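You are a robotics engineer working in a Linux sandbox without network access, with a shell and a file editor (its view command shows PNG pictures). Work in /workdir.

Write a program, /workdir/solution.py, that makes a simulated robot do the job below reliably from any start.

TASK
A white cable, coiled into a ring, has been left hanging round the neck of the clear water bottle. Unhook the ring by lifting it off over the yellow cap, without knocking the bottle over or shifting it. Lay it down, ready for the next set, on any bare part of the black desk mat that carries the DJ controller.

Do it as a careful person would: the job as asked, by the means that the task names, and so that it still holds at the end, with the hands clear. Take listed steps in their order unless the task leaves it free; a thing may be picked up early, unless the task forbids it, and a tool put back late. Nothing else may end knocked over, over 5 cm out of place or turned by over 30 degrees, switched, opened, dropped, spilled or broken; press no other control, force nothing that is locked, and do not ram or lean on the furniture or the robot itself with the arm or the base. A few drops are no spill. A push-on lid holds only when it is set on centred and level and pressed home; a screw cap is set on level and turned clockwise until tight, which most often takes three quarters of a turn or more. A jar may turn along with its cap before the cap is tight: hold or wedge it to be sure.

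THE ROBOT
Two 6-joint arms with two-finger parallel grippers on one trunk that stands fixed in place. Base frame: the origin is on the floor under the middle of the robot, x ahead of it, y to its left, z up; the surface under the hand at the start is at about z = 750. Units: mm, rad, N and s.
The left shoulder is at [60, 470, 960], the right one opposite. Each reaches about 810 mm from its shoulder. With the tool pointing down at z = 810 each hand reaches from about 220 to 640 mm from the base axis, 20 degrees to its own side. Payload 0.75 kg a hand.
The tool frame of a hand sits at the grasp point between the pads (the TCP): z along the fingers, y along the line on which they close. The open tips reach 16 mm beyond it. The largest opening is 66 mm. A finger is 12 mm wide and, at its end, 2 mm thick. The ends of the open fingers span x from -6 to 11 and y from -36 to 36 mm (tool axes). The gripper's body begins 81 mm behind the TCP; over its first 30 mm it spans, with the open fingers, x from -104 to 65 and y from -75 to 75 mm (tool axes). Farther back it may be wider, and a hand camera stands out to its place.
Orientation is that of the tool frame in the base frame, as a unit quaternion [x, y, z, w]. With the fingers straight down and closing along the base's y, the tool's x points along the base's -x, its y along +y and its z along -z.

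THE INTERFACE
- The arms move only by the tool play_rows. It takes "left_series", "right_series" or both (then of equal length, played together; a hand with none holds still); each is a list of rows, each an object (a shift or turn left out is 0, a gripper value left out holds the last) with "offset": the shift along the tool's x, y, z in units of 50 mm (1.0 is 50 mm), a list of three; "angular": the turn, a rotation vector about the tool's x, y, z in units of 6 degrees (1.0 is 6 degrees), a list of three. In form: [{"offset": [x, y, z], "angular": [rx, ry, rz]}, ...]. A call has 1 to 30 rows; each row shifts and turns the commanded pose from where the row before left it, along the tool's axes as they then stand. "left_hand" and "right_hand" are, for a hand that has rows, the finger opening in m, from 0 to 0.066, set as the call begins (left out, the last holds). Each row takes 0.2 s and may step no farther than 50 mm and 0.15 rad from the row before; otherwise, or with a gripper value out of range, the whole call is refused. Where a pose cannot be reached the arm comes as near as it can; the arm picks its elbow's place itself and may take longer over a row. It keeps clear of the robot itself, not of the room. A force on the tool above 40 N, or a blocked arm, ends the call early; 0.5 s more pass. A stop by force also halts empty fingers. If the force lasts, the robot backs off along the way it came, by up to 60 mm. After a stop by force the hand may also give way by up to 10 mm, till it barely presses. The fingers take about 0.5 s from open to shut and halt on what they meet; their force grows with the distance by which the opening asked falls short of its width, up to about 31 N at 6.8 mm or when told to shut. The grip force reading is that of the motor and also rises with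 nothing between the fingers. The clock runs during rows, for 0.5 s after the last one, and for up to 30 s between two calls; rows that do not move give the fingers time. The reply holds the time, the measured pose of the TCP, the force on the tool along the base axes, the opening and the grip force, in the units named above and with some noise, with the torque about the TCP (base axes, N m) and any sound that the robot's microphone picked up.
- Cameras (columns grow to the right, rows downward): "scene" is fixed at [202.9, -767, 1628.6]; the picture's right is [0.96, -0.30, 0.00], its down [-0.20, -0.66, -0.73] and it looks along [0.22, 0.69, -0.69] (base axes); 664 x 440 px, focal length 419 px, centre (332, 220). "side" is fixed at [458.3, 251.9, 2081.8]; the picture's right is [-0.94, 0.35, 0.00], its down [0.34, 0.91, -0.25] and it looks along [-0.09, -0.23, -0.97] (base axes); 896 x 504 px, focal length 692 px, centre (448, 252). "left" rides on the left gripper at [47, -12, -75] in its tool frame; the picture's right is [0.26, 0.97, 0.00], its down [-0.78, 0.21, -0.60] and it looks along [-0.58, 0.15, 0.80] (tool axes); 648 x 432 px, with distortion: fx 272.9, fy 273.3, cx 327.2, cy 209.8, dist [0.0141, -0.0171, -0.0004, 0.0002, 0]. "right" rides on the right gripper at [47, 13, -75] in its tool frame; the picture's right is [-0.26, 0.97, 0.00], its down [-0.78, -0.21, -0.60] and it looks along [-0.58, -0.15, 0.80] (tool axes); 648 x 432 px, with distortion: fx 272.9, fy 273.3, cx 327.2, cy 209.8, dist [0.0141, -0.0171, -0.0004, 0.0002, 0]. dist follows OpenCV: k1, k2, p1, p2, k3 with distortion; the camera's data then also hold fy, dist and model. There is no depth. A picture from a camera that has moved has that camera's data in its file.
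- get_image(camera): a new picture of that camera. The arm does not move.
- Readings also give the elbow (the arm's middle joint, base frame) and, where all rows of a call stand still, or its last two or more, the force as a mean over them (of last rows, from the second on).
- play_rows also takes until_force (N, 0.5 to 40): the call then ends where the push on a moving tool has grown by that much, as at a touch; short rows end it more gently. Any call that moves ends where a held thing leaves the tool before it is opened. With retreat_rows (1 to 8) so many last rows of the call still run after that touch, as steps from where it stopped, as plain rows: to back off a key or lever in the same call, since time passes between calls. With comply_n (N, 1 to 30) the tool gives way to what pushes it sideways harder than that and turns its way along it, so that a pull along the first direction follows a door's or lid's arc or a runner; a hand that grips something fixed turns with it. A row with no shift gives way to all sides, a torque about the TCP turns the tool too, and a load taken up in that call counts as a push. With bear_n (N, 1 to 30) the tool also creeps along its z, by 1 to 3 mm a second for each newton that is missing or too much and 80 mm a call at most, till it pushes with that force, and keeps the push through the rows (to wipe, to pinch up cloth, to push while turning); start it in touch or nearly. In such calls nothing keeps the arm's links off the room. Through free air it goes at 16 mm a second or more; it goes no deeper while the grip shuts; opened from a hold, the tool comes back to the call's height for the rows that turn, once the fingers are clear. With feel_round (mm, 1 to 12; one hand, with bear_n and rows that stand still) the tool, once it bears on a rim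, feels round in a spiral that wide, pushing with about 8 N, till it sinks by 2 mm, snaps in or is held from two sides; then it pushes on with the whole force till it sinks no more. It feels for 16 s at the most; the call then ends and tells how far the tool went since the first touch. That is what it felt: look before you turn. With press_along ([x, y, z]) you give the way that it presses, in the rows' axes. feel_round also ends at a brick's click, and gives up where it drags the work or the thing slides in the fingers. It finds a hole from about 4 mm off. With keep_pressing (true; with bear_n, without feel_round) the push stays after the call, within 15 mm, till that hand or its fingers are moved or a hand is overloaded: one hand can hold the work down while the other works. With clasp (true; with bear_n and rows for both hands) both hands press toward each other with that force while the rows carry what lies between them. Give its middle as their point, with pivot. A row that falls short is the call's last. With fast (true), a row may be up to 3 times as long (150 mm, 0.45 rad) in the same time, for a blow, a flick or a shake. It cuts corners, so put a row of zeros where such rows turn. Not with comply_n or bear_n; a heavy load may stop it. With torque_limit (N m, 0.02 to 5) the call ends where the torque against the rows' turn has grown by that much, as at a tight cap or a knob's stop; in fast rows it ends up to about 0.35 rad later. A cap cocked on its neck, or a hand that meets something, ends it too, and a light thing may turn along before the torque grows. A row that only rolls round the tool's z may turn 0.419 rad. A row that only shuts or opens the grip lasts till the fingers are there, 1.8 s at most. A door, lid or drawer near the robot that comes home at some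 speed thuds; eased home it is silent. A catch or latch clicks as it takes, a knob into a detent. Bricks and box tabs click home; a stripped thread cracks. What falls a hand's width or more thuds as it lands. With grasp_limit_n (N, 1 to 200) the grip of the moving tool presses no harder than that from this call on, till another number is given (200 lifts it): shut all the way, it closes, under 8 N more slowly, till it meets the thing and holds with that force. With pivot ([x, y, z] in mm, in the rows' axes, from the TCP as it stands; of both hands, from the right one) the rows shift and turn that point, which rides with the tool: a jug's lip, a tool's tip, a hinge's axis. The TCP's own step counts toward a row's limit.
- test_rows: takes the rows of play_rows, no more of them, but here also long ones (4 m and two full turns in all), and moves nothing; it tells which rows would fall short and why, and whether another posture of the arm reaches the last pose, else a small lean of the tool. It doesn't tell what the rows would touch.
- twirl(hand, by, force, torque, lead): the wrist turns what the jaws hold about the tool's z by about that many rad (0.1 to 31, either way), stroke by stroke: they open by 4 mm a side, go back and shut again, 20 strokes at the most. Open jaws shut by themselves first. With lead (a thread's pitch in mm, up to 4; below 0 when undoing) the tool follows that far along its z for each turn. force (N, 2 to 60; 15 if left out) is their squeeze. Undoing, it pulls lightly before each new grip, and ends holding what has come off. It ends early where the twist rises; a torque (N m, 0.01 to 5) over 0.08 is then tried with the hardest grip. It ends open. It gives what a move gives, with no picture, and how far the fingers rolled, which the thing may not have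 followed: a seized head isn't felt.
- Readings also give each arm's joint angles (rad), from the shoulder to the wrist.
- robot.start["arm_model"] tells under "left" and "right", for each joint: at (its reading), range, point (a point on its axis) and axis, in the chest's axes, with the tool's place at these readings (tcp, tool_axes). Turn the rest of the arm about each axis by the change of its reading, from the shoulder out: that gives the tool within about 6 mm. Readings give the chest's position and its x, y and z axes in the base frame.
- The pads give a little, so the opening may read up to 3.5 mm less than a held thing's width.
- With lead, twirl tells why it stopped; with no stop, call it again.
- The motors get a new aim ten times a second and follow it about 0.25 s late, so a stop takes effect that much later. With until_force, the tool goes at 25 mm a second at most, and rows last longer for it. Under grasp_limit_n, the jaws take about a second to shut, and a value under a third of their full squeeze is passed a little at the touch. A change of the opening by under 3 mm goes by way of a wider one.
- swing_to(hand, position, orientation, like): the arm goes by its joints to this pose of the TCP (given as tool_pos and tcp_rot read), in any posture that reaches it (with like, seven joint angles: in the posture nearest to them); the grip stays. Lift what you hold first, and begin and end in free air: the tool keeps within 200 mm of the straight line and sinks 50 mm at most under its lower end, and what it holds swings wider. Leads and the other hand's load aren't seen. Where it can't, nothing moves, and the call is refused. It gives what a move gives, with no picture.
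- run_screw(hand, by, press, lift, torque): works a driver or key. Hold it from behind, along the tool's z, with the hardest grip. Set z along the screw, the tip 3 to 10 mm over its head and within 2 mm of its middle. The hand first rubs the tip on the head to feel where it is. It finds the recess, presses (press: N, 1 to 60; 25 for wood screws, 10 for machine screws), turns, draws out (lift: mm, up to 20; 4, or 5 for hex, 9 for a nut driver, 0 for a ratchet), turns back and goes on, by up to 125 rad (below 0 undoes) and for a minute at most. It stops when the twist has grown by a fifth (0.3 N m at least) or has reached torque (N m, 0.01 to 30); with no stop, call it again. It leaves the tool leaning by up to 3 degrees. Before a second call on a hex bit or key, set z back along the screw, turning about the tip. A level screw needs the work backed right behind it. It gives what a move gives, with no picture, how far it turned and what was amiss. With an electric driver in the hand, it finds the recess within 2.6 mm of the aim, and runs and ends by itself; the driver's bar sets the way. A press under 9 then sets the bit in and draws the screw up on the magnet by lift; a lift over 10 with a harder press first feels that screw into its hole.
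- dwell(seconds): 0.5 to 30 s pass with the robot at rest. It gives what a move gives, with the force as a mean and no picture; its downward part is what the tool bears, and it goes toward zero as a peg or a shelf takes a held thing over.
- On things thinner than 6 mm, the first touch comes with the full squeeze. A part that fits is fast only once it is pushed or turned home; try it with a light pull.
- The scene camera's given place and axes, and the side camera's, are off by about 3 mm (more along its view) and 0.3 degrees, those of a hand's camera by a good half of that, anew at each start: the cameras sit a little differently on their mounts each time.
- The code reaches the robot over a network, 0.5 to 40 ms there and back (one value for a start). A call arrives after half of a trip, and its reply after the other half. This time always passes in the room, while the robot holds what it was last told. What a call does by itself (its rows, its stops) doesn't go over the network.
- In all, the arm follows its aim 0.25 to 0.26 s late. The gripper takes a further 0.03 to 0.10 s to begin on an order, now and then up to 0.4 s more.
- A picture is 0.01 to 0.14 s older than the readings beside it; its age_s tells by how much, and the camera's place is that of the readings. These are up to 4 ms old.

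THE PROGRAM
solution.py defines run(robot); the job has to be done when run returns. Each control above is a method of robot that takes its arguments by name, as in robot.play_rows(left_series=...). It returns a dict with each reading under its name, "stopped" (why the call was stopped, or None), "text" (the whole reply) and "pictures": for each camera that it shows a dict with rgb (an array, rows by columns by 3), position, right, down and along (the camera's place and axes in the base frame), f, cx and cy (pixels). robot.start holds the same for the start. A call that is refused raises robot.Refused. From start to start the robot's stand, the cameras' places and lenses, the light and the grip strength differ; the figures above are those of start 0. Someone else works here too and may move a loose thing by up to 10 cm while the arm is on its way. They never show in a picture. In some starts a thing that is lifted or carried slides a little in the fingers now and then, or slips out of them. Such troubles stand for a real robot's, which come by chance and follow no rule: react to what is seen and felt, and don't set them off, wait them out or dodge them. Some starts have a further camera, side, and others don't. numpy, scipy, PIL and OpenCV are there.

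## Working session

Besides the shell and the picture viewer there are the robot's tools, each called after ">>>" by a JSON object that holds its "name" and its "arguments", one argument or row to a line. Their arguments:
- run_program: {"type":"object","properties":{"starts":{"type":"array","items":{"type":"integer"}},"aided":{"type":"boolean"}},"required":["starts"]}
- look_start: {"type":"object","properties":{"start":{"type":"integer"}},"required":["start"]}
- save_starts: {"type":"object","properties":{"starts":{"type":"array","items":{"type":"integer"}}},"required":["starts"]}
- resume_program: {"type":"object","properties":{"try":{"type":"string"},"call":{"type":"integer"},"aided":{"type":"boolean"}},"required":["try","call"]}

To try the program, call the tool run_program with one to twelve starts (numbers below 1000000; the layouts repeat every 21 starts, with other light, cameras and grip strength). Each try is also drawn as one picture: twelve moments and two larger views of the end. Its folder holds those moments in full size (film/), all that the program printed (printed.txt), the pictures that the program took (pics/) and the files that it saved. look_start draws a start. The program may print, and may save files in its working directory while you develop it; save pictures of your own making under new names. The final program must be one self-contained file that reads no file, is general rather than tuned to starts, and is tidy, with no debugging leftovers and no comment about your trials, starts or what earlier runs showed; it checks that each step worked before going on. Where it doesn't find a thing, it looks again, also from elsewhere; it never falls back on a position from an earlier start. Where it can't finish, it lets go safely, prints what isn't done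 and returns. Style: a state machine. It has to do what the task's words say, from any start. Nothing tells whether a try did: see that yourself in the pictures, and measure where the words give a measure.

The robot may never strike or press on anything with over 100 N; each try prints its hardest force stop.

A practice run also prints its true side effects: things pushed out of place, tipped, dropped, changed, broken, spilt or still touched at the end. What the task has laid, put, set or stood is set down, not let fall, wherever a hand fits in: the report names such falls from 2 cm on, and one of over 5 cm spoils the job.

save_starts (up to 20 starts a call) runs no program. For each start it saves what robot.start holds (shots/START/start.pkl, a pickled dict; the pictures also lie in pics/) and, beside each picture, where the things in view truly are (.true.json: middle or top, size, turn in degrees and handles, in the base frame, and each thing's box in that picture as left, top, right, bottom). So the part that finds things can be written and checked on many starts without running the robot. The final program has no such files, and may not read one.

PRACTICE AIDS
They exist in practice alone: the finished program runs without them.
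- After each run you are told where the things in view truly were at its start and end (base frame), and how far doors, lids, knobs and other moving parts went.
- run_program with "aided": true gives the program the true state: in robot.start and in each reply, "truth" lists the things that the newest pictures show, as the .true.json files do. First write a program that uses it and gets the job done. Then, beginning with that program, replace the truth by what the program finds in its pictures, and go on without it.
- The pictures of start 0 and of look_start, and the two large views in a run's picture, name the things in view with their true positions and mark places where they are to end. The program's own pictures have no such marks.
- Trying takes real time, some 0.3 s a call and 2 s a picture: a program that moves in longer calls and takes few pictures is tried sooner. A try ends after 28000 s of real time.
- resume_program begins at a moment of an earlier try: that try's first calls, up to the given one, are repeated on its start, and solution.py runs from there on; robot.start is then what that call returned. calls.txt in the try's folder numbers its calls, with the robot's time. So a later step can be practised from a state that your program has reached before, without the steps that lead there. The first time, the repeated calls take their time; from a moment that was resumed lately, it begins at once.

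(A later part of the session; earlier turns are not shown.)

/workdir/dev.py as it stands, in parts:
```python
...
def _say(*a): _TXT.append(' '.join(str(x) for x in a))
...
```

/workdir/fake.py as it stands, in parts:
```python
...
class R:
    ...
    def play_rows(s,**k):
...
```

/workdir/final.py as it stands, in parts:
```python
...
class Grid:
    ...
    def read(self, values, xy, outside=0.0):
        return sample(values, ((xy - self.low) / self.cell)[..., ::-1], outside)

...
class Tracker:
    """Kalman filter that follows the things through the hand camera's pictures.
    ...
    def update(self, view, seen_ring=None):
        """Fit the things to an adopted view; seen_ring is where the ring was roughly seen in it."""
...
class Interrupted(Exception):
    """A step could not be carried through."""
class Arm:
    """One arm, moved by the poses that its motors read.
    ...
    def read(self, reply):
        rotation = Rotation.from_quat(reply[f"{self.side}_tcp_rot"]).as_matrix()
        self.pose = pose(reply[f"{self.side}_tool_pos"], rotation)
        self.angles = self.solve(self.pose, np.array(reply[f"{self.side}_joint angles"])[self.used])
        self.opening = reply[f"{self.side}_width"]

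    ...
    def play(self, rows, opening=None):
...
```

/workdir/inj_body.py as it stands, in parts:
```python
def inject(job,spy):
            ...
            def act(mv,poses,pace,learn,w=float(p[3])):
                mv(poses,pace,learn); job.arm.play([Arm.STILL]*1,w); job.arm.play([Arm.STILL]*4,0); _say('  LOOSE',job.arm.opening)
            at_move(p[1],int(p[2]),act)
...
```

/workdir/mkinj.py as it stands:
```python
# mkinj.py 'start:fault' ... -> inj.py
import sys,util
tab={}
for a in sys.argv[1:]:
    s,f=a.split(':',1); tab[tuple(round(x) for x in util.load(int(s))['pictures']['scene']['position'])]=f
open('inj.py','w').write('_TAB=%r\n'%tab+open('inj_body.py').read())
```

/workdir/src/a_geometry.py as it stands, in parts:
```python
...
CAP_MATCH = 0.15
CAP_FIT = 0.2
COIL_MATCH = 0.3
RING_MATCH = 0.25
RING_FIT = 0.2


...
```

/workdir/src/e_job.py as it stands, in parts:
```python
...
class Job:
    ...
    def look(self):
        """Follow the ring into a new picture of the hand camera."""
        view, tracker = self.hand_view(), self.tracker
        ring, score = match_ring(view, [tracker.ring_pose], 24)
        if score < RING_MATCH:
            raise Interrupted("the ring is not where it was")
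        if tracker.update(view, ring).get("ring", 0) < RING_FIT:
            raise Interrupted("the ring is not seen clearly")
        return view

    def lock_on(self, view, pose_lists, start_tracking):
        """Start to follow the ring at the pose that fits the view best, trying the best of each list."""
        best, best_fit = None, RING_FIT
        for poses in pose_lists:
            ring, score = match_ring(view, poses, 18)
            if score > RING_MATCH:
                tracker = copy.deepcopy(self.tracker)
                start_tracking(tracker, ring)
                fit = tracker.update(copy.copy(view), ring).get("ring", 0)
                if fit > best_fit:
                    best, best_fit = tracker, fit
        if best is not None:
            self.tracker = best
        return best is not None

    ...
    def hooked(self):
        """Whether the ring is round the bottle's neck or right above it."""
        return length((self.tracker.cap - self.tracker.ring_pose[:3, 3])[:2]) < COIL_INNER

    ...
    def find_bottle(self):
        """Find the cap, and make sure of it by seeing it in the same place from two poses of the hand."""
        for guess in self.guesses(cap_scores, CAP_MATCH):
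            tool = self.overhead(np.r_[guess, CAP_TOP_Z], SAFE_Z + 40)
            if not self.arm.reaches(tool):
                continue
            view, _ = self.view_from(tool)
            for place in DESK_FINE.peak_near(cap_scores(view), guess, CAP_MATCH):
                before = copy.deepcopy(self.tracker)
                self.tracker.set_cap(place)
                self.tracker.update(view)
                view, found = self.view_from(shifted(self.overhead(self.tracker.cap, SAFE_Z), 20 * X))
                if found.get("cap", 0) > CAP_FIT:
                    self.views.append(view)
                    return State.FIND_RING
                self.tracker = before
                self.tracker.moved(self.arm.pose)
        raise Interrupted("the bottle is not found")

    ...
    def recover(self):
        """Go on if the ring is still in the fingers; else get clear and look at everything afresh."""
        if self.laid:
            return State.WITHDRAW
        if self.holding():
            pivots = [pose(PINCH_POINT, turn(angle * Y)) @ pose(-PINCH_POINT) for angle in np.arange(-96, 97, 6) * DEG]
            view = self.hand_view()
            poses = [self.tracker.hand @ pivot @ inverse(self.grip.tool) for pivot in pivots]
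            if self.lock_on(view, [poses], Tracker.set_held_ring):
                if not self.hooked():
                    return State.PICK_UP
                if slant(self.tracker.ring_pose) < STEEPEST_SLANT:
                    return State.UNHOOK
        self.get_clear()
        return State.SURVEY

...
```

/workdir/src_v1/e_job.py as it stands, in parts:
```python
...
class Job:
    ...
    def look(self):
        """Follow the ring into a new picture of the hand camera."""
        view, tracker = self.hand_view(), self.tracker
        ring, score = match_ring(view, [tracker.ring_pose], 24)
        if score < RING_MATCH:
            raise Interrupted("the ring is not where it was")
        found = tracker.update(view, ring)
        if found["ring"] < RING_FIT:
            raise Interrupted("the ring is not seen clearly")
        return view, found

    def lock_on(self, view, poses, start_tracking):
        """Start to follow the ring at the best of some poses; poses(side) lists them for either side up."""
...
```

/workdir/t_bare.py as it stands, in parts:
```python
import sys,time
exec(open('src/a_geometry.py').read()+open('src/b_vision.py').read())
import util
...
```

>>> {"name": "run_program", "arguments": {
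  "starts": [12,13,14,15,16,17],
  "aided": true
}}

```text
start 12: the program ran to its end; ended at 147 s after 106 calls; force stops 0; side effects: none; picture: runs/012_start12/film.png
truly, at the start (base frame, mm): coiled cable middle [443.0, 200.0, 906.0], turned 1.0 degrees; desk mat middle [414.0, -187.0, 751.0], turned -90.0 degrees; lid middle [420.0, 200.0, 960.0], turned -90.0 degrees; water bottle middle [420.0, 200.0, 856.0], turned -90.0 degrees; left filter knob middle [355.0, -166.0, 794.0], turned to -0.0 degrees (shut -140.0, open 140.0); left channel fader middle [335.0, -167.0, 792.0], slid to 36.0 (shut 0.0, open 36.0); left bass knob middle [378.0, -166.0, 794.0], turned to -0.0 degrees (shut -140.0, open 140.0); left deck fourth pad middle [318.0, -138.0, 787.0], slid to -0.0 (shut 0.0, open 2.0); main level knob middle [333.0, -192.0, 793.0], turned to 50.0 degrees (shut -140.0, open 140.0); left deck third pad middle [318.0, -119.0, 787.0], slid to -0.0 (shut 0.0, open 2.0); left jog wheel middle [379.0, -102.0, 793.0], turned to -0.0 degrees (shut 0.0, open 360.0); left deck second pad middle [318.0, -99.0, 787.0], slid to -0.0 (shut 0.0, open 2.0); crossfader middle [281.0, -171.0, 792.0], slid to 0.8 (shut 0.0, open 42.0); left beat key middle [284.0, -134.0, 787.0], slid to -0.0 (shut 0.0, open 2.0); headphone level knob middle [376.0, -192.0, 793.0], turned to -0.0 degrees (shut -140.0, open 140.0); left treble knob middle [400.0, -167.0, 794.0], turned to -0.0 degrees (shut -140.0, open 140.0)
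truly, at the end (base frame, mm): coiled cable middle [351.0, 10.0, 760.0], turned -2.0 degrees; desk mat middle [415.0, -186.0, 751.0], turned -90.0 degrees; lid middle [420.0, 200.0, 960.0], turned -90.0 degrees; water bottle middle [420.0, 200.0, 856.0], turned -90.0 degrees; speaker power key middle [349.0, -676.0, 817.0], slid to -0.0 (shut 0.0, open 2.0); speaker pairing key middle [358.0, -663.0, 817.0], slid to -0.0 (shut 0.0, open 2.0); speaker volume up key middle [368.0, -651.0, 817.0], slid to -0.0 (shut 0.0, open 2.0); speaker volume down key middle [377.0, -638.0, 817.0], slid to -0.0 (shut 0.0, open 2.0); eighth sample pad middle [235.0, -606.0, 774.0], slid to -0.0 (shut 0.0, open 2.0); pad controller tap key middle [224.0, -634.0, 773.0], slid to -0.0 (shut 0.0, open 2.0); pad controller shift key middle [210.0, -624.0, 773.0], slid to -0.0 (shut 0.0, open 2.0); pad controller mute key middle [237.0, -644.0, 773.0], slid to -0.0 (shut 0.0, open 2.0); fourth sample pad middle [260.0, -625.0, 774.0], slid to -0.0 (shut 0.0, open 2.0); loop length knob middle [269.0, -669.0, 779.0], turned to 0.0 degrees (shut -140.0, open 140.0); pad controller stop key middle [250.0, -654.0, 773.0], slid to -0.0 (shut 0.0, open 2.0); seventh sample pad middle [255.0, -580.0, 774.0], slid to -0.0 (shut 0.0, open 2.0)
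truly, parts that move: left filter knob turns from -140 (shut) to 140 (open) degrees: -0 at the start, -0 to -0 on the way, 0 at the end; left channel fader slides from 0 (shut) to 36 (open) mm: 36 at the start, 36 to 36 on the way, 36 at the end; left bass knob turns from -140 (shut) to 140 (open) degrees: -0 at the start, -0 to -0 on the way, 0 at the end; left deck fourth pad slides from 0 (shut) to 2 (open) mm: -0 at the start, -0 to -0 on the way, -0 at the end; main level knob turns from -140 (shut) to 140 (open) degrees: 50 at the start, 50 to 50 on the way, 50 at the end; left deck third pad slides from 0 (shut) to 2 (open) mm: -0 at the start, -0 to -0 on the way, -0 at the end; left jog wheel turns from 0 (shut) to 360 (open) degrees: -0 at the start, -0 to -0 on the way, 0 at the end; left deck second pad slides from 0 (shut) to 2 (open) mm: -0 at the start, -0 to -0 on the way, -0 at the end
FAULT ['drop,unhook,2']
UNHOOK: injected: the held thing left the tool
The ring lies on the bare mat.

start 13: the program ran to its end; ended at 160 s after 124 calls; force stops 0; side effects: none; picture: runs/012_start13/film.png
truly, at the start (base frame, mm): coiled cable middle [393.0, 100.0, 906.0], turned 1.0 degrees; desk mat middle [364.0, -287.0, 751.0], turned -90.0 degrees; lid middle [370.0, 100.0, 960.0], turned -90.0 degrees; water bottle middle [370.0, 100.0, 856.0], turned -90.0 degrees; left tempo fader middle [252.0, -158.0, 791.0], slid to 18.0 (shut 0.0, open 36.0); record player volume knob middle [520.0, 128.0, 808.0], turned to -140.0 degrees (shut -140.0, open 140.0); left deck first pad middle [269.0, -180.0, 787.0], slid to -0.0 (shut 0.0, open 2.0); left pad mode key middle [253.0, -180.0, 787.0], slid to -0.0 (shut 0.0, open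 2.0); left play key middle [235.0, -182.0, 787.0], slid to -0.0 (shut 0.0, open 2.0); record player start key middle [520.0, 165.0, 802.0], slid to -0.0 (shut 0.0, open 2.0); left deck second pad middle [268.0, -199.0, 787.0], slid to -0.0 (shut 0.0, open 2.0); left jog wheel middle [329.0, -202.0, 793.0], turned to -0.0 degrees (shut 0.0, open 360.0); left cue key middle [234.0, -208.0, 787.0], slid to -0.0 (shut 0.0, open 2.0); left filter knob middle [305.0, -266.0, 794.0], turned to -0.0 degrees (shut -140.0, open 140.0); left channel fader middle [285.0, -267.0, 792.0], slid to 36.0 (shut 0.0, open 36.0); left deck third pad middle [268.0, -219.0, 787.0], slid to -0.0 (shut 0.0, open 2.0)
truly, at the end (base frame, mm): coiled cable middle [290.0, -73.0, 760.0], turned -2.0 degrees; desk mat middle [364.0, -287.0, 751.0], turned -90.0 degrees; lid middle [370.0, 100.0, 960.0], turned -90.0 degrees; water bottle middle [370.0, 100.0, 856.0], turned -90.0 degrees; speaker volume down key middle [327.0, -738.0, 817.0], slid to -0.0 (shut 0.0, open 2.0); speaker volume up key middle [317.0, -751.0, 817.0], slid to -0.0 (shut 0.0, open 2.0); slim mixer right fader middle [263.0, -536.0, 792.0], slid to 4.1 (shut 0.0, open 42.0); slim mixer crossfader middle [238.0, -524.0, 792.0], slid to 36.0 (shut 0.0, open 36.0); fifth sample pad middle [245.0, -629.0, 774.0], slid to -0.0 (shut 0.0, open 2.0); speaker pairing key middle [308.0, -763.0, 817.0], slid to -0.0 (shut 0.0, open 2.0); sixth sample pad middle [225.0, -655.0, 774.0], slid to -0.0 (shut 0.0, open 2.0); fourth bank key middle [255.0, -600.0, 773.0], slid to -0.0 (shut 0.0, open 2.0); first sample pad middle [269.0, -647.0, 774.0], slid to -0.0 (shut 0.0, open 2.0); third bank key middle [268.0, -610.0, 773.0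], slid to -0.0 (shut 0.0, open 2.0); second sample pad middle [249.0, -673.0, 774.0], slid to -0.0 (shut 0.0, open 2.0); speaker power key middle [299.0, -776.0, 817.0], slid to -0.0 (shut 0.0, open 2.0)
truly, parts that move: left tempo fader slides from 0 (shut) to 36 (open) mm: 18 at the start, 18 to 18 on the way, 18 at the end; record player volume knob turns from -140 (shut) to 140 (open) degrees: -140 at the start, -140 to -140 on the way, -140 at the end; left deck first pad slides from 0 (shut) to 2 (open) mm: -0 at the start, -0 to -0 on the way, -0 at the end; left pad mode key slides from 0 (shut) to 2 (open) mm: -0 at the start, -0 to -0 on the way, -0 at the end; left play key slides from 0 (shut) to 2 (open) mm: -0 at the start, -0 to -0 on the way, -0 at the end; record player start key slides from 0 (shut) to 2 (open) mm: -0 at the start, -0 to -0 on the way, -0 at the end; left deck second pad slides from 0 (shut) to 2 (open) mm: -0 at the start, -0 to -0 on the way, -0 at the end; left jog wheel turns from 0 (shut) to 360 (open) degrees: -0 at the start, -0 to -0 on the way, -0 at the end
FAULT ['drop,unhook,5']
UNHOOK: injected: the held thing left the tool
The ring lies on the bare mat.

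start 14: the program ran to its end; ended at 154 s after 111 calls; force stops 0; side effects: none; picture: runs/012_start14/film.png
truly, at the start (base frame, mm): coiled cable middle [393.0, 150.0, 906.0], turned 1.0 degrees; desk mat middle [364.0, -237.0, 751.0], turned -90.0 degrees; lid middle [370.0, 150.0, 960.0], turned -90.0 degrees; water bottle middle [370.0, 150.0, 856.0], turned -90.0 degrees; browse knob middle [368.0, -243.0, 794.0], turned to -0.0 degrees (shut 0.0, open 360.0); left treble knob middle [350.0, -217.0, 794.0], turned to -0.0 degrees (shut -140.0, open 140.0); left bass knob middle [328.0, -216.0, 794.0], turned to -0.0 degrees (shut -140.0, open 140.0); headphone level knob middle [326.0, -242.0, 793.0], turned to -0.0 degrees (shut -140.0, open 140.0); left gain knob middle [373.0, -217.0, 794.0], turned to 40.0 degrees (shut -140.0, open 140.0); right treble knob middle [350.0, -269.0, 794.0], turned to -0.0 degrees (shut -140.0, open 140.0); right bass knob middle [327.0, -268.0, 794.0], turned to -0.0 degrees (shut -140.0, open 140.0); right gain knob middle [372.0, -269.0, 794.0], turned to 40.0 degrees (shut -140.0, open 140.0); left filter knob middle [305.0, -216.0, 794.0], turned to -0.0 degrees (shut -140.0, open 140.0); right filter knob middle [305.0, -268.0, 794.0], turned to -0.0 degrees (shut -140.0, open 140.0); left load key middle [347.0, -236.0, 787.0], slid to -0.0 (shut 0.0, open 2.0); right load key middle [347.0, -249.0, 787.0], slid to -0.0 (shut 0.0, open 2.0)
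truly, at the end (base frame, mm): coiled cable middle [284.0, -27.0, 760.0], turned -2.0 degrees; desk mat middle [365.0, -237.0, 751.0], turned -90.0 degrees; lid middle [370.0, 150.0, 960.0], turned -90.0 degrees; water bottle middle [370.0, 150.0, 856.0], turned -90.0 degrees; speaker volume down key middle [327.0, -688.0, 817.0], slid to -0.0 (shut 0.0, open 2.0); speaker volume up key middle [318.0, -701.0, 817.0], slid to -0.0 (shut 0.0, open 2.0); speaker pairing key middle [308.0, -713.0, 817.0], slid to -0.0 (shut 0.0, open 2.0); speaker power key middle [299.0, -726.0, 817.0], slid to -0.0 (shut 0.0, open 2.0); second sample pad middle [249.0, -623.0, 774.0], slid to -0.0 (shut 0.0, open 2.0); sixth sample pad middle [225.0, -605.0, 774.0], slid to -0.0 (shut 0.0, open 2.0); third sample pad middle [229.0, -649.0, 774.0], slid to -0.0 (shut 0.0, open 2.0); seventh sample pad middle [205.0, -630.0, 774.0], slid to -0.0 (shut 0.0, open 2.0); first sample pad middle [269.0, -597.0, 774.0], slid to -0.0 (shut 0.0, open 2.0); fifth sample pad middle [245.0, -579.0, 774.0], slid to -0.0 (shut 0.0, open 2.0); roll mode key middle [273.0, -641.0, 774.0], slid to -0.0 (shut 0.0, open 2.0); cues mode key middle [253.0, -667.0, 774.0], slid to -0.0 (shut 0.0, open 2.0)
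truly, parts that move: browse knob turns from 0 (shut) to 360 (open) degrees: -0 at the start, -0 to -0 on the way, -0 at the end; left treble knob turns from -140 (shut) to 140 (open) degrees: -0 at the start, -0 to -0 on the way, -0 at the end; left bass knob turns from -140 (shut) to 140 (open) degrees: -0 at the start, -0 to -0 on the way, 0 at the end; headphone level knob turns from -140 (shut) to 140 (open) degrees: -0 at the start, -0 to -0 on the way, -0 at the end; left gain knob turns from -140 (shut) to 140 (open) degrees: 40 at the start, 40 to 40 on the way, 40 at the end; right treble knob turns from -140 (shut) to 140 (open) degrees: -0 at the start, -0 to -0 on the way, -0 at the end; right bass knob turns from -140 (shut) to 140 (open) degrees: -0 at the start, -0 to -0 on the way, -0 at the end; right gain knob turns from -140 (shut) to 140 (open) degrees: 40 at the start, 40 to 40 on the way, 40 at the end
FAULT ['drop,carry,1,0.5']
CARRY: injected: the held thing left the tool
The ring lies on the bare mat.

start 15: the program ran to its end; ended at 156 s after 108 calls; force stops 0; side effects: none; picture: runs/012_start15/film.png
truly, at the start (base frame, mm): coiled cable middle [443.0, 200.0, 906.0], turned 1.0 degrees; desk mat middle [414.0, -187.0, 751.0], turned -90.0 degrees; lid middle [420.0, 200.0, 960.0], turned -90.0 degrees; water bottle middle [420.0, 200.0, 856.0], turned -90.0 degrees; left filter knob middle [355.0, -166.0, 794.0], turned to -0.0 degrees (shut -140.0, open 140.0); left channel fader middle [335.0, -167.0, 792.0], slid to 36.0 (shut 0.0, open 36.0); main level knob middle [333.0, -192.0, 793.0], turned to 50.0 degrees (shut -140.0, open 140.0); left bass knob middle [378.0, -166.0, 794.0], turned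 to -0.0 degrees (shut -140.0, open 140.0); left deck fourth pad middle [318.0, -138.0, 787.0], slid to -0.0 (shut 0.0, open 2.0); left deck third pad middle [318.0, -119.0, 787.0], slid to -0.0 (shut 0.0, open 2.0); crossfader middle [281.0, -171.0, 792.0], slid to 0.8 (shut 0.0, open 42.0); left jog wheel middle [379.0, -102.0, 793.0], turned to -0.0 degrees (shut 0.0, open 360.0); left deck second pad middle [318.0, -99.0, 787.0], slid to -0.0 (shut 0.0, open 2.0); left beat key middle [284.0, -134.0, 787.0], slid to -0.0 (shut 0.0, open 2.0); headphone level knob middle [376.0, -192.0, 793.0], turned to -0.0 degrees (shut -140.0, open 140.0); left listen key middle [355.0, -183.0, 787.0], slid to -0.0 (shut 0.0, open 2.0)
truly, at the end (base frame, mm): coiled cable middle [356.0, 11.0, 760.0], turned -3.0 degrees; desk mat middle [415.0, -187.0, 751.0], turned -90.0 degrees; lid middle [420.0, 200.0, 960.0], turned -90.0 degrees; water bottle middle [420.0, 200.0, 856.0], turned -90.0 degrees; speaker power key middle [349.0, -676.0, 817.0], slid to -0.0 (shut 0.0, open 2.0); speaker pairing key middle [358.0, -663.0, 817.0], slid to -0.0 (shut 0.0, open 2.0); speaker volume up key middle [368.0, -651.0, 817.0], slid to -0.0 (shut 0.0, open 2.0); speaker volume down key middle [377.0, -638.0, 817.0], slid to -0.0 (shut 0.0, open 2.0); eighth sample pad middle [235.0, -606.0, 774.0], slid to -0.0 (shut 0.0, open 2.0); pad controller tap key middle [224.0, -634.0, 773.0], slid to -0.0 (shut 0.0, open 2.0); pad controller shift key middle [210.0, -624.0, 773.0], slid to -0.0 (shut 0.0, open 2.0); fourth sample pad middle [260.0, -625.0, 774.0], slid to -0.0 (shut 0.0, open 2.0); pad controller mute key middle [237.0, -644.0, 773.0], slid to -0.0 (shut 0.0, open 2.0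); loop length knob middle [269.0, -669.0, 779.0], turned to 0.0 degrees (shut -140.0, open 140.0); seventh sample pad middle [255.0, -580.0, 774.0], slid to -0.0 (shut 0.0, open 2.0); pad controller stop key middle [250.0, -654.0, 773.0], slid to -0.0 (shut 0.0, open 2.0)
truly, parts that move: left filter knob turns from -140 (shut) to 140 (open) degrees: -0 at the start, -0 to -0 on the way, -0 at the end; left channel fader slides from 0 (shut) to 36 (open) mm: 36 at the start, 36 to 36 on the way, 36 at the end; main level knob turns from -140 (shut) to 140 (open) degrees: 50 at the start, 50 to 50 on the way, 50 at the end; left bass knob turns from -140 (shut) to 140 (open) degrees: -0 at the start, -0 to -0 on the way, -0 at the end; left deck fourth pad slides from 0 (shut) to 2 (open) mm: -0 at the start, -0 to -0 on the way, -0 at the end; left deck third pad slides from 0 (shut) to 2 (open) mm: -0 at the start, -0 to -0 on the way, -0 at the end; crossfader slides from 0 (shut) to 42 (open) mm: 0.8 at the start, 0.8 to 0.8 on the way, 0.8 at the end; left jog wheel turns from 0 (shut) to 360 (open) degrees: -0 at the start, -0 to -0 on the way, -0 at the end
FAULT ['drop,carry,1,1']
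CARRY: injected: the held thing left the tool
The ring lies on the bare mat.

start 16: the program ran to its end; ended at 127 s after 85 calls; force stops 0; side effects: none; picture: runs/012_start16/film.png
truly, at the start (base frame, mm): coiled cable middle [393.0, 100.0, 906.0], turned 1.0 degrees; desk mat middle [364.0, -287.0, 751.0], turned -90.0 degrees; lid middle [370.0, 100.0, 960.0], turned -90.0 degrees; water bottle middle [370.0, 100.0, 856.0], turned -90.0 degrees; left treble knob middle [350.0, -267.0, 794.0], turned to -0.0 degrees (shut -140.0, open 140.0); left bass knob middle [328.0, -266.0, 794.0], turned to -0.0 degrees (shut -140.0, open 140.0); left gain knob middle [373.0, -267.0, 794.0], turned to 40.0 degrees (shut -140.0, open 140.0); left jog wheel middle [329.0, -202.0, 793.0], turned to -0.0 degrees (shut 0.0, open 360.0); left filter knob middle [305.0, -266.0, 794.0], turned to -0.0 degrees (shut -140.0, open 140.0); browse knob middle [368.0, -293.0, 794.0], turned to -0.0 degrees (shut 0.0, open 360.0); headphone level knob middle [326.0, -292.0, 793.0], turned to -0.0 degrees (shut -140.0, open 140.0); left load key middle [347.0, -286.0, 787.0], slid to -0.0 (shut 0.0, open 2.0); left channel fader middle [285.0, -267.0, 792.0], slid to 36.0 (shut 0.0, open 36.0); right treble knob middle [350.0, -319.0, 794.0], turned to -0.0 degrees (shut -140.0, open 140.0); left listen key middle [305.0, -283.0, 787.0], slid to -0.0 (shut 0.0, open 2.0); right bass knob middle [327.0, -318.0, 794.0], turned to -0.0 degrees (shut -140.0, open 140.0)
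truly, at the end (base frame, mm): coiled cable middle [293.0, -80.0, 760.0], turned 1.0 degrees; desk mat middle [364.0, -287.0, 751.0], turned -90.0 degrees; lid middle [370.0, 100.0, 960.0], turned -90.0 degrees; water bottle middle [370.0, 100.0, 856.0], turned -90.0 degrees; slim mixer right fader middle [263.0, -536.0, 792.0], slid to 4.1 (shut 0.0, open 42.0); slim mixer crossfader middle [238.0, -524.0, 792.0], slid to 36.0 (shut 0.0, open 36.0); speaker volume down key middle [327.0, -738.0, 817.0], slid to -0.0 (shut 0.0, open 2.0); fifth sample pad middle [245.0, -629.0, 774.0], slid to -0.0 (shut 0.0, open 2.0); speaker volume up key middle [318.0, -751.0, 817.0], slid to -0.0 (shut 0.0, open 2.0); fourth bank key middle [255.0, -600.0, 773.0], slid to -0.0 (shut 0.0, open 2.0); third bank key middle [269.0, -610.0, 773.0], slid to -0.0 (shut 0.0, open 2.0); sixth sample pad middle [225.0, -655.0, 774.0], slid to -0.0 (shut 0.0, open 2.0); first sample pad middle [269.0, -647.0, 774.0], slid to -0.0 (shut 0.0, open 2.0); second bank key middle [282.0, -620.0, 774.0], slid to -0.0 (shut 0.0, open 2.0); speaker pairing key middle [308.0, -763.0, 817.0], slid to -0.0 (shut 0.0, open 2.0); second sample pad middle [249.0, -673.0, 774.0], slid to -0.0 (shut 0.0, open 2.0)
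truly, parts that move: left treble knob turns from -140 (shut) to 140 (open) degrees: -0 at the start, -0 to -0 on the way, -0 at the end; left bass knob turns from -140 (shut) to 140 (open) degrees: -0 at the start, -0 to -0 on the way, -0 at the end; left gain knob turns from -140 (shut) to 140 (open) degrees: 40 at the start, 40 to 40 on the way, 40 at the end; left jog wheel turns from 0 (shut) to 360 (open) degrees: -0 at the start, -0 to -0 on the way, -0 at the end; left filter knob turns from -140 (shut) to 140 (open) degrees: -0 at the start, -0 to -0 on the way, -0 at the end; browse knob turns from 0 (shut) to 360 (open) degrees: -0 at the start, -0 to -0 on the way, -0 at the end; headphone level knob turns from -140 (shut) to 140 (open) degrees: -0 at the start, -0 to -0 on the way, -0 at the end; left load key slides from 0 (shut) to 2 (open) mm: -0 at the start, -0 to -0 on the way, -0 at the end
FAULT ['noside', 'moved,approach,1,-40,50']
APPROACH: the ring is not where it was
The ring lies on the bare mat.

start 17: the program ran to its end; ended at 147 s after 105 calls; force stops 0; side effects: none; picture: runs/012_start17/film.png
truly, at the start (base frame, mm): coiled cable middle [393.0, 150.0, 906.0], turned 1.0 degrees; desk mat middle [364.0, -237.0, 751.0], turned -90.0 degrees; lid middle [370.0, 150.0, 960.0], turned -90.0 degrees; water bottle middle [370.0, 150.0, 856.0], turned -90.0 degrees; left jog wheel middle [329.0, -152.0, 793.0], turned to -0.0 degrees (shut 0.0, open 360.0); left bass knob middle [328.0, -216.0, 794.0], turned to -0.0 degrees (shut -140.0, open 140.0); left filter knob middle [305.0, -216.0, 794.0], turned to -0.0 degrees (shut -140.0, open 140.0); left treble knob middle [350.0, -217.0, 794.0], turned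 to -0.0 degrees (shut -140.0, open 140.0); left channel fader middle [285.0, -217.0, 792.0], slid to 36.0 (shut 0.0, open 36.0); left gain knob middle [373.0, -217.0, 794.0], turned to 40.0 degrees (shut -140.0, open 140.0); left deck third pad middle [268.0, -169.0, 787.0], slid to -0.0 (shut 0.0, open 2.0); left deck second pad middle [268.0, -149.0, 787.0], slid to -0.0 (shut 0.0, open 2.0); left deck fourth pad middle [268.0, -188.0, 787.0], slid to -0.0 (shut 0.0, open 2.0); headphone level knob middle [326.0, -242.0, 793.0], turned to -0.0 degrees (shut -140.0, open 140.0); left deck first pad middle [269.0, -130.0, 787.0], slid to -0.0 (shut 0.0, open 2.0); main level knob middle [283.0, -242.0, 793.0], turned to 50.0 degrees (shut -140.0, open 140.0)
truly, at the end (base frame, mm): coiled cable middle [288.0, -33.0, 760.0], turned 0.0 degrees; desk mat middle [365.0, -237.0, 751.0], turned -90.0 degrees; lid middle [370.0, 150.0, 960.0], turned -90.0 degrees; water bottle middle [370.0, 150.0, 856.0], turned -90.0 degrees; speaker volume down key middle [327.0, -688.0, 817.0], slid to -0.0 (shut 0.0, open 2.0); speaker volume up key middle [318.0, -701.0, 817.0], slid to -0.0 (shut 0.0, open 2.0); speaker pairing key middle [308.0, -713.0, 817.0], slid to -0.0 (shut 0.0, open 2.0); speaker power key middle [299.0, -726.0, 817.0], slid to -0.0 (shut 0.0, open 2.0); sixth sample pad middle [225.0, -605.0, 774.0], slid to -0.0 (shut 0.0, open 2.0); seventh sample pad middle [205.0, -630.0, 774.0], slid to -0.0 (shut 0.0, open 2.0); second sample pad middle [249.0, -623.0, 774.0], slid to -0.0 (shut 0.0, open 2.0); third sample pad middle [229.0, -649.0, 774.0], slid to -0.0 (shut 0.0, open 2.0); fifth sample pad middle [245.0, -579.0, 774.0], slid to -0.0 (shut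 0.0, open 2.0); first sample pad middle [269.0, -597.0, 774.0], slid to -0.0 (shut 0.0, open 2.0); eighth sample pad middle [185.0, -656.0, 774.0], slid to -0.0 (shut 0.0, open 2.0); fourth sample pad middle [210.0, -675.0, 774.0], slid to -0.0 (shut 0.0, open 2.0)
truly, parts that move: left jog wheel turns from 0 (shut) to 360 (open) degrees: -0 at the start, -0 to -0 on the way, -0 at the end; left bass knob turns from -140 (shut) to 140 (open) degrees: -0 at the start, -0 to -0 on the way, -0 at the end; left filter knob turns from -140 (shut) to 140 (open) degrees: -0 at the start, -0 to -0 on the way, -0 at the end; left treble knob turns from -140 (shut) to 140 (open) degrees: -0 at the start, -0 to -0 on the way, -0 at the end; left channel fader slides from 0 (shut) to 36 (open) mm: 36 at the start, 36 to 36 on the way, 36 at the end; left gain knob turns from -140 (shut) to 140 (open) degrees: 40 at the start, 40 to 40 on the way, 40 at the end; left deck third pad slides from 0 (shut) to 2 (open) mm: -0 at the start, -0 to -0 on the way, -0 at the end; left deck second pad slides from 0 (shut) to 2 (open) mm: -0 at the start, -0 to -0 on the way, -0 at the end
FAULT ['missgrasp', 'stop,lay,1']
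GRASP: the fingers have not caught the ring
LAY: injected stop: stopped in row 1 (left hand): the force on the tool changed by as much as was asked; the commanded pose now lies on the row's line, as far along as the tool got
The ring lies on the bare mat.
```

```bash
cd /workdir; python summ.py 'runs/012*'; for s in 13 14 15 16; do echo "--- $s"; sed -n '/DROP\|PRINT APP/,$p' runs/012_start$s/trace.txt | grep "==\|match\|DROP\|grasp \[\|PRINT\|spot\|release" | sed -n '1,/== grasp/p' | cut -c1-100 | tr '\n' ';' | tr -s ' '; echo; done; grep -B3 "PRINT APP" runs/012_start16/trace.txt | cut -c1-200; sed -n '/== search_desk/,/== carry/p' runs/012_start14/trace.txt | grep -v match | sed 's/ sag.*//; s/err.*cap \[[^]]*\]//' | cut -c1-230
```

```text
012_start12 two [0.68 0.56] m0.41 r0.39 c0.35 F 29 w [33.0 33.8] inhand [-57 0 -7 0 -7 -1] d [1 1 4 1 2 2] rel [943 771]  survey map_ma find_b find_r approa grasp unhook recove survey map_ma find_b find_r approa grasp unhook carry lay verify withdr
012_start13 two [0.65 0.56] m0.35 r0.34 c0.38 F 30 w [33.8 34.0] inhand [-60 0 -5 0 -8 -2] d [2 2 2 2 2 1] rel [975 765]  survey map_ma find_b find_r approa grasp unhook recove survey map_ma find_b find_r approa grasp unhook carry lay verify withdr
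012_start14 two [0.66 0.55] m0.39 r0.14 c0.31 F 28 w [10.8 33.8] inhand [-55 -0 -8 1 -7 -1] d [58 28 18 30 12 3] rel [988 764]  survey map_ma find_b find_r approa grasp unhook carry recove survey map_ma find_b find_r search approa grasp pick_u carry lay verify withdr
012_start15 two [0.62 0.54] m0.37 r0.13 c0.36 F 32 w [33.3 34.2] inhand [-58 0 -10 0 -8 -0] d [4 1 10 1 4 2] rel [836 766]  survey map_ma find_b find_r approa grasp unhook carry recove survey map_ma find_b find_r search approa grasp pick_u carry lay verify withdr
012_start16 two [0.65 0.56] m0.16 r0.36 c0.35 F 33 w [34.0 34.0] inhand [-57 -1 -5 2 -7 -0] d [2 2 9 1 9 2] rel [913 756]  survey map_ma find_b find_r approa recove survey map_ma find_b find_r approa grasp unhook carry lay verify withdr
012_start17 two [0.64 0.54] m0.38 r0.32 c0.30 F 29 w [34.0 34.0] inhand [-58 1 -6 -1 -7 1] d [2 2 10 2 9 2] rel [913 761] !! survey map_ma find_b find_r approa grasp recove survey map_ma find_b find_r approa grasp unhook carry lay recove pick_u carry lay verify withdr
--- 13
 DROP at [372.4 97.4 974.8]; PRINT UNHOOK: injected: the held thing left the tool;== recover call 47 t 62.8; release z 974.8 [-0.2 4.1 1.1] F [17.9, -19.3, 4.8];== survey call 50 t 67.9;== map_mat call 57 t 82.2;== find_bottle call 60 t 94.2;== find_ring call 64 t 99.9; match 0.69 of 60; match 0.59 of 60;== approach call 66 t 102.2; grasp [59.1 0.5 2.2] [ 0. -8. 180.] room 19; match 0.59 of 1; match 0.64 of 1; match 0.67 of 1; match 0.65 of 1; match 0.65 of 1; match 0.59 of 1; match 0.54 of 1; match 0.59 of 1; match 0.55 of 1;== grasp call 85 t 117.2;
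--- 14
 DROP at [336.8 61.1 987.9]; PRINT CARRY: injected: the held thing left the tool;== recover call 45 t 62.1; release z 987.9 [-0.2 -1.7 -0.5] F [-14.4, 19.0, -6.8];== survey call 48 t 66.6;== map_mat call 55 t 80.9;== find_bottle call 58 t 93.9;== find_ring call 62 t 99.2; match 0.35 of 60; match 0.32 of 60; match 0.31 of 60; match 0.33 of 60; match 0.37 of 60; match 0.36 of 60;== search_desk call 68 t 106.6; match 0.88 of 60; match 0.87 of 60; match 0.50 of 60; match 0.47 of 60;== approach call 70 t 110.5; grasp [-18.1 -25.3 9. ] [-30. 0. 180.] room 23; match 0.80 of 1; match 0.73 of 1; match 0.67 of 1; match 0.66 of 1; match 0.64 of 1;== grasp call 86 t 126.8;
--- 15
 DROP at [330.4 12.2 835.9]; PRINT CARRY: injected: the held thing left the tool;== recover call 45 t 64.4; release z 835.9 [ 0.7 -2. -1.2] F [2.1, -3.8, 0.8];== survey call 48 t 69.9;== map_mat call 55 t 84.5;== find_bottle call 58 t 97.1;== find_ring call 62 t 102.8; match 0.27 of 60; match 0.28 of 60; match 0.28 of 60; match 0.27 of 60; match 0.34 of 60; match 0.32 of 60;== search_desk call 68 t 111.0; match 0.78 of 60; match 0.71 of 60; match 0.40 of 60; match 0.39 of 60;== approach call 70 t 116.1; grasp [58.8 0.5 8.5] [ 0. -8. 180.] room 95; match 0.92 of 1; match 0.90 of 1; match 0.88 of 1; match 0.86 of 1;== grasp call 84 t 130.0;
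--- 16
 PRINT APPROACH: the ring is not where it was;== recover call 18 t 39.2; release z 913.1 [ 1.9 14.4 -0. ] F [16.8, -15.0, 3.4];== survey call 20 t 42.0;== map_mat call 26 t 55.8;== find_bottle call 29 t 67.6;== find_ring call 33 t 73.0; match 0.65 of 60; match 0.54 of 60;== approach call 35 t 75.0; grasp [59.1 0.5 2.2] [ 0. -8. 180.] room 19; match 0.60 of 1; match 0.64 of 1; match 0.54 of 1; match 0.49 of 1; match 0.48 of 1; match 0.51 of 1; match 0.51 of 1;== grasp call 50 t 87.7;
  go 16 [402.5 156.1 997.3] miss [-0.8  0.7 -5.3] [-0.2  0.8 -0.2] st 508/525 F 25 w 66.0 sag [0 0 0 0 0 0] fr [ 4 20 13  4  7  6]
  grip 17 56 w 56.0 moved [-0.3  0.1  0. ] F [16.8, -15.0, 3.4]
  match 0.16 of 1
  PRINT APPROACH: the ring is not where it was
== search_desk call 68 t 106.6
  go 69 [371.   60.1 971.9] miss [ 0.7 -0.6 -0.5] [-0.1 -0.4  0.1] st 523/534 F 7 w 65.9
  see 70 {'cap': 0.26, 'mat': 0.45}  ring TRUE ([362.0, 57.0, 760.0], 0.0, 4) [370.0, 150.0, 960.0]
  see 70 {'cap': 0.26, 'ring': 0.68, 'mat': 0.46}  ring [333.9  60.  761.4] [ 0.3 -1.5  1.9] TRUE ([362.0, 57.0, 760.0], 0.0, 4) [370.0, 150.0, 960.0]
  see 70 {'cap': 0.26, 'ring': 0.59, 'mat': 0.46}  ring [333.8  59.8 760.8] [   0.5   -1.1 -178.7] TRUE ([362.0, 57.0, 760.0], 0.0, 4) [370.0, 150.0, 960.0]
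  see 70 {'cap': 0.25, 'ring': 0.62, 'mat': 0.4}  ring [333.   58.4 781.2] [ 0.8 -7.7  5.6] TRUE ([362.0, 57.0, 760.0], 0.0, 4) [370.0, 150.0, 960.0]
  see 70 {'cap': 0.25, 'ring': 0.57, 'mat': 0.41}  ring [334.2  58.9 784.8] [  -0.   -11.4 -175.2] TRUE ([362.0, 57.0, 760.0], 0.0, 4) [370.0, 150.0, 960.0]
== approach call 70 t 110.5
  grasp [-18.1 -25.3   9. ] [-30.   0. 180.] room 23
  go 71 [319.1  31.6 870.8] miss [ 0.7 -1.3 -1.3] [-0.3 -0.2 -0.1] st 520/523 F 6 w 65.9
  grip 72 32 w 31.7 moved [-0.7  0.  -1.7] F [-3.2, 6.4, 2.5]
  see 73 {'ring': 0.48, 'mat': 0.33}  ring [333.7  60.  761.1] [ 0.3 -0.2 -0.5] TRUE ([362.0, 57.0, 760.0], 0.0, 4) [370.0, 150.0, 960.0]
  go 74 [321.9  34.1 826.9] miss [ 2.4 -0.9 -1. ] [ 0.3 -0.4 -0.2] st 509/506 F 7 w 31.7
  see 75 {'ring': 0.46, 'mat': 0.3}  ring [333.6  59.9 761.1] [ 0.3 -1.4 -0.9] TRUE ([362.0, 57.0, 760.0], 0.0, 4) [370.0, 150.0, 960.0]
  go 76 [321.7  33.1 796.7] miss [0.7 0.5 0.2] [ 0.3 -0.2 -0. ] st 501/501 F 6 w 31.7
  see 77 {'ring': 0.45, 'mat': 0.24}  ring [333.6  59.8 761. ] [ 0.3 -1.6 -0.5] TRUE ([362.0, 57.0, 760.0], 0.0, 4) [370.0, 150.0, 960.0]
  go 78 [322.3  32.1 782.5] miss [ 2.6 -2.9  2.9] [-0.6 -0.6  0.2] st 504/503 F 17 w 31.7
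  see 79 {'ring': 0.45, 'mat': 0.23}  ring [333.6  59.8 760.9] [ 0.2 -1.6 -0.7] TRUE ([362.0, 57.0, 760.0], 0.0, 4) [370.0, 150.0, 960.0]
  go 80 [322.2  31.8 782.4] miss [-0.9 -0.6 -1.3] [-0.2  0.2 -0.1] st 502/502 F 5 w 31.7
  see 81 {'ring': 0.43, 'mat': 0.21}  ring [333.6  59.7 760.9] [ 0.2 -1.5 -0.7] TRUE ([362.0, 57.0, 760.0], 0.0, 4) [370.0, 150.0, 960.0]
  go 82 [322.6  31.7 779.5] miss [-0.6 -2.1  0.3] [-0.3  0.  -0.6] st 503/503 F 17 w 31.7
  go 83 [322.6  31.7 774.5] miss [ 0.4  1.7 -1.5] [-0.1  0.2 -0.2] st 501/502 F 6 w 31.7
  go 84 [322.6  31.7 769.5] miss [ 1.6 -1.   3.7] [-0.3  0.   0.1] st 503/502 F 22 w 32.0
  go 85 [322.6  31.7 764.5] miss [ 1.7 -1.3  8.4] [-0.4 -0.1  0.2] st 503/502 F 17 w 32.0
  go 86 [324.3  30.4 772.9] miss [0.1 0.2 0.2] [0. 0. 0.] st 503/503 F 12 w 31.7
== grasp call 86 t 126.8
  grip 87 17 w 18.0 moved [ 2.1  2.6 -0.3] F [3.5, -3.1, 11.0]
  grip 88 0 w 11.2 moved [0.3 0.1 0.1] F [-0.2, 3.1, 9.9]
  see 89 {'ring': 0.38, 'mat': 0.01}  ring [336.4  60.5 763.1] [-0.5 -3.3  0.3] inhand [  2.2 -28.7   9.3] [ -29.     1.7 -178.8] TRUE ([364.0, 57.0, 761.0], -2.0, 1) [370.0, 150.0, 960.0]
== pick_up call 89 t 129.4
  go 90 [327.3  34.  803.2] miss [-0.8  1.4 -5.6] [ 0.6  0.7 -0. ] st 505/504 F 10 w 10.8
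  see 91 {'ring': 0.37, 'mat': 0.04}  ring [335.8  62.4 788.2] [-0.6 -4.1  0.3] inhand [  2.1 -28.3   8.7] [ -28.9    3.2 -179.4] TRUE ([364.0, 59.0, 785.0], -2.0, 1) [370.0, 150.0, 960.0]
  go 92 [327.   36.  827.7] miss [-0.5  0.3 -1.7] [ 0.1 -0.  -0. ] st 507/507 F 11 w 10.8
  see 93 {'ring': 0.33, 'mat': 0.11}  ring [335.5  63.  817.1] [-0.7 -3.   0.6] inhand [  2.1 -28.3   8.4] [ -28.9    2.1 -178.9] TRUE ([364.0, 60.0, 814.0], -2.0, 1) [370.0, 150.0, 960.0]
== carry call 93 t 132.2
```

View /workdir/runs/012_start14/film.png

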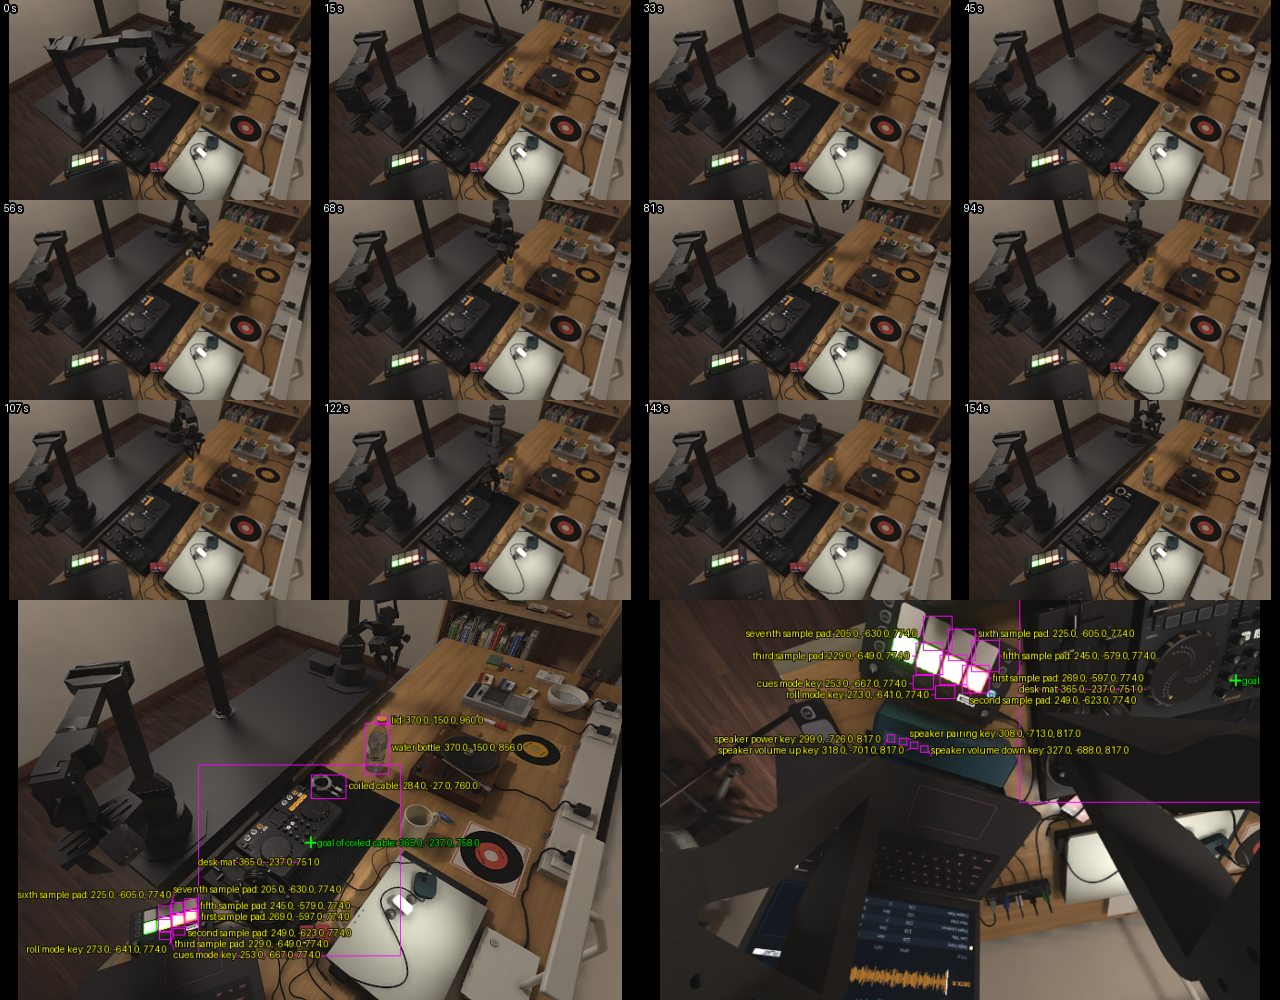

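```bash
cd /workdir; cat > sc.py <<'E'
import re,glob,sys,numpy as np,collections
S=collections.defaultdict(list)
for f in sorted(sum((glob.glob(a+'/trace.txt') for a in sys.argv[1:]),[])):
    blocks=open(f).read().split('== ')[1:]; names=[b.split()[0] for b in blocks]
    for i,b in enumerate(blocks):
        n=names[i]; nxt=names[i+1] if i+1<len(names) else ''
        M=[float(x) for x in re.findall(r'match ([\d.]+)',b)]; R=[float(x) for x in re.findall(r"'ring': ([\d.]+)",b)]; C=[float(x) for x in re.findall(r"'cap': ([\d.]+)",b)]
        if n in('find_ring','search_desk','recover'):
            k=n+'>'+nxt; M and S[k+' M'].append(max(M)); R and S[k+' R'].append(max(R))
        elif nxt!='recover':
            M and S[n+' M'].append(min(M)); R and S[n+' R'].append(min(R))
        if n in('find_ring','approach','grasp','unhook','withdraw') and C and nxt!='recover' and 'search_desk' not in names[:i]: S[n+' C'].append(min(C))
for k,v in sorted(S.items()): print('%-32s n=%3d min %.2f med %.2f max %.2f'%(k,len(v),min(v),np.median(v),max(v)))
E
python sc.py 'runs/009*' 'runs/01*'
```

```text
approach C                       n= 26 min 0.29 med 0.35 max 0.40
approach M                       n= 28 min 0.45 med 0.50 max 0.86
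approach R                       n= 28 min 0.36 med 0.41 max 0.54
carry M                          n= 24 min 0.53 med 0.76 max 0.81
carry R                          n= 24 min 0.32 med 0.53 max 0.61
find_ring C                      n= 29 min 0.35 med 0.42 max 0.50
find_ring>approach M             n= 27 min 0.59 med 0.65 max 0.69
find_ring>approach R             n= 27 min 0.51 med 0.56 max 0.64
find_ring>search_desk M          n=  2 min 0.34 med 0.35 max 0.37
find_ring>search_desk R          n=  2 min 0.15 med 0.17 max 0.20
grasp C                          n= 25 min 0.29 med 0.37 max 0.45
grasp M                          n= 27 min 0.36 med 0.43 max 0.76
grasp R                          n= 27 min 0.34 med 0.42 max 0.49
lay M                            n= 22 min 0.61 med 0.80 max 0.83
lay R                            n= 22 min 0.41 med 0.56 max 0.59
pick_up M                        n=  3 min 0.55 med 0.64 max 0.74
pick_up R                        n=  3 min 0.33 med 0.48 max 0.48
recover>pick_up M                n=  1 min 0.72 med 0.72 max 0.72
recover>pick_up R                n=  1 min 0.48 med 0.48 max 0.48
search_desk>approach M           n=  2 min 0.78 med 0.83 max 0.88
search_desk>approach R           n=  2 min 0.64 med 0.66 max 0.68
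unhook C                         n= 23 min 0.23 med 0.26 max 0.32
unhook M                         n= 23 min 0.35 med 0.39 max 0.46
unhook R                         n= 23 min 0.32 med 0.38 max 0.41
verify M                         n= 22 min 0.78 med 0.85 max 0.88
verify R                         n= 22 min 0.50 med 0.67 max 0.73
withdraw C                       n= 21 min 0.40 med 0.46 max 0.52
```

```bash
cd /workdir; cat > ed.py <<'E'
def edit(p,*pairs):
    s=open(p).read()
    for a,b in pairs:
        assert s.count(a)==1,(s.count(a),a)
        s=s.replace(a,b)
    open(p,'w').write(s)
E
python - <<'E'
from ed import edit
edit('src/a_geometry.py',("""RING_FIT = 0.2
""","""RING_FIT = 0.2  # for a ring that is being followed
RING_FIRST_FIT = 0.33  # for one that is sought afresh
"""),("""CAP_FIT = 0.2
""","""CAP_FIT = 0.1
CAP_FIRST_FIT = 0.2
"""))
edit('src/e_job.py',('''        if tracker.update(view, ring).get("ring", 0) < RING_FIT:
            raise Interrupted("the ring is not seen clearly")
        return view
''','''        found = tracker.update(view, ring)
        if found.get("ring", 0) < RING_FIT:
            raise Interrupted("the ring is not seen clearly")
        if self.hooked() and not tracker.held and found.get("cap", 0) < CAP_FIT:
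            raise Interrupted("the bottle is not where it was")
'''),('def lock_on(self, view, pose_lists, start_tracking):','def lock_on(self, view, pose_lists, start_tracking, least_fit=RING_FIRST_FIT):'),
('best, best_fit = None, RING_FIT','best, best_fit = None, least_fit'),
('[poses], Tracker.set_held_ring)','[poses], Tracker.set_held_ring, RING_FIT)'),
('found.get("cap", 0) > CAP_FIT','found.get("cap", 0) > CAP_FIRST_FIT'))
edit('inj_body.py',("""job.arm.play([Arm.STILL]*1,w); job.arm.play([Arm.STILL]*4,0); _say('  LOOSE',job.arm.opening)""",
"""job.arm.read(spy.play_rows(left_series=[Arm.STILL]*int(w),left_hand=0,grasp_limit_n=1)); job.arm.read(spy.play_rows(left_series=[Arm.STILL]*4,left_hand=0,grasp_limit_n=200)); _say('  LOOSE',job.arm.opening)"""))
E
python mkinj.py 18:loose,unhook,3,4 19:loose,unhook,6,8 20:loose,carry,1,8 21:dropat,-70,-290,860,20 22:dropat,-90,-20,990,-30,60 23:dropat,20,-90,940,70,20; ./mk.sh inj.py
```

```text
1375 solution.py
```

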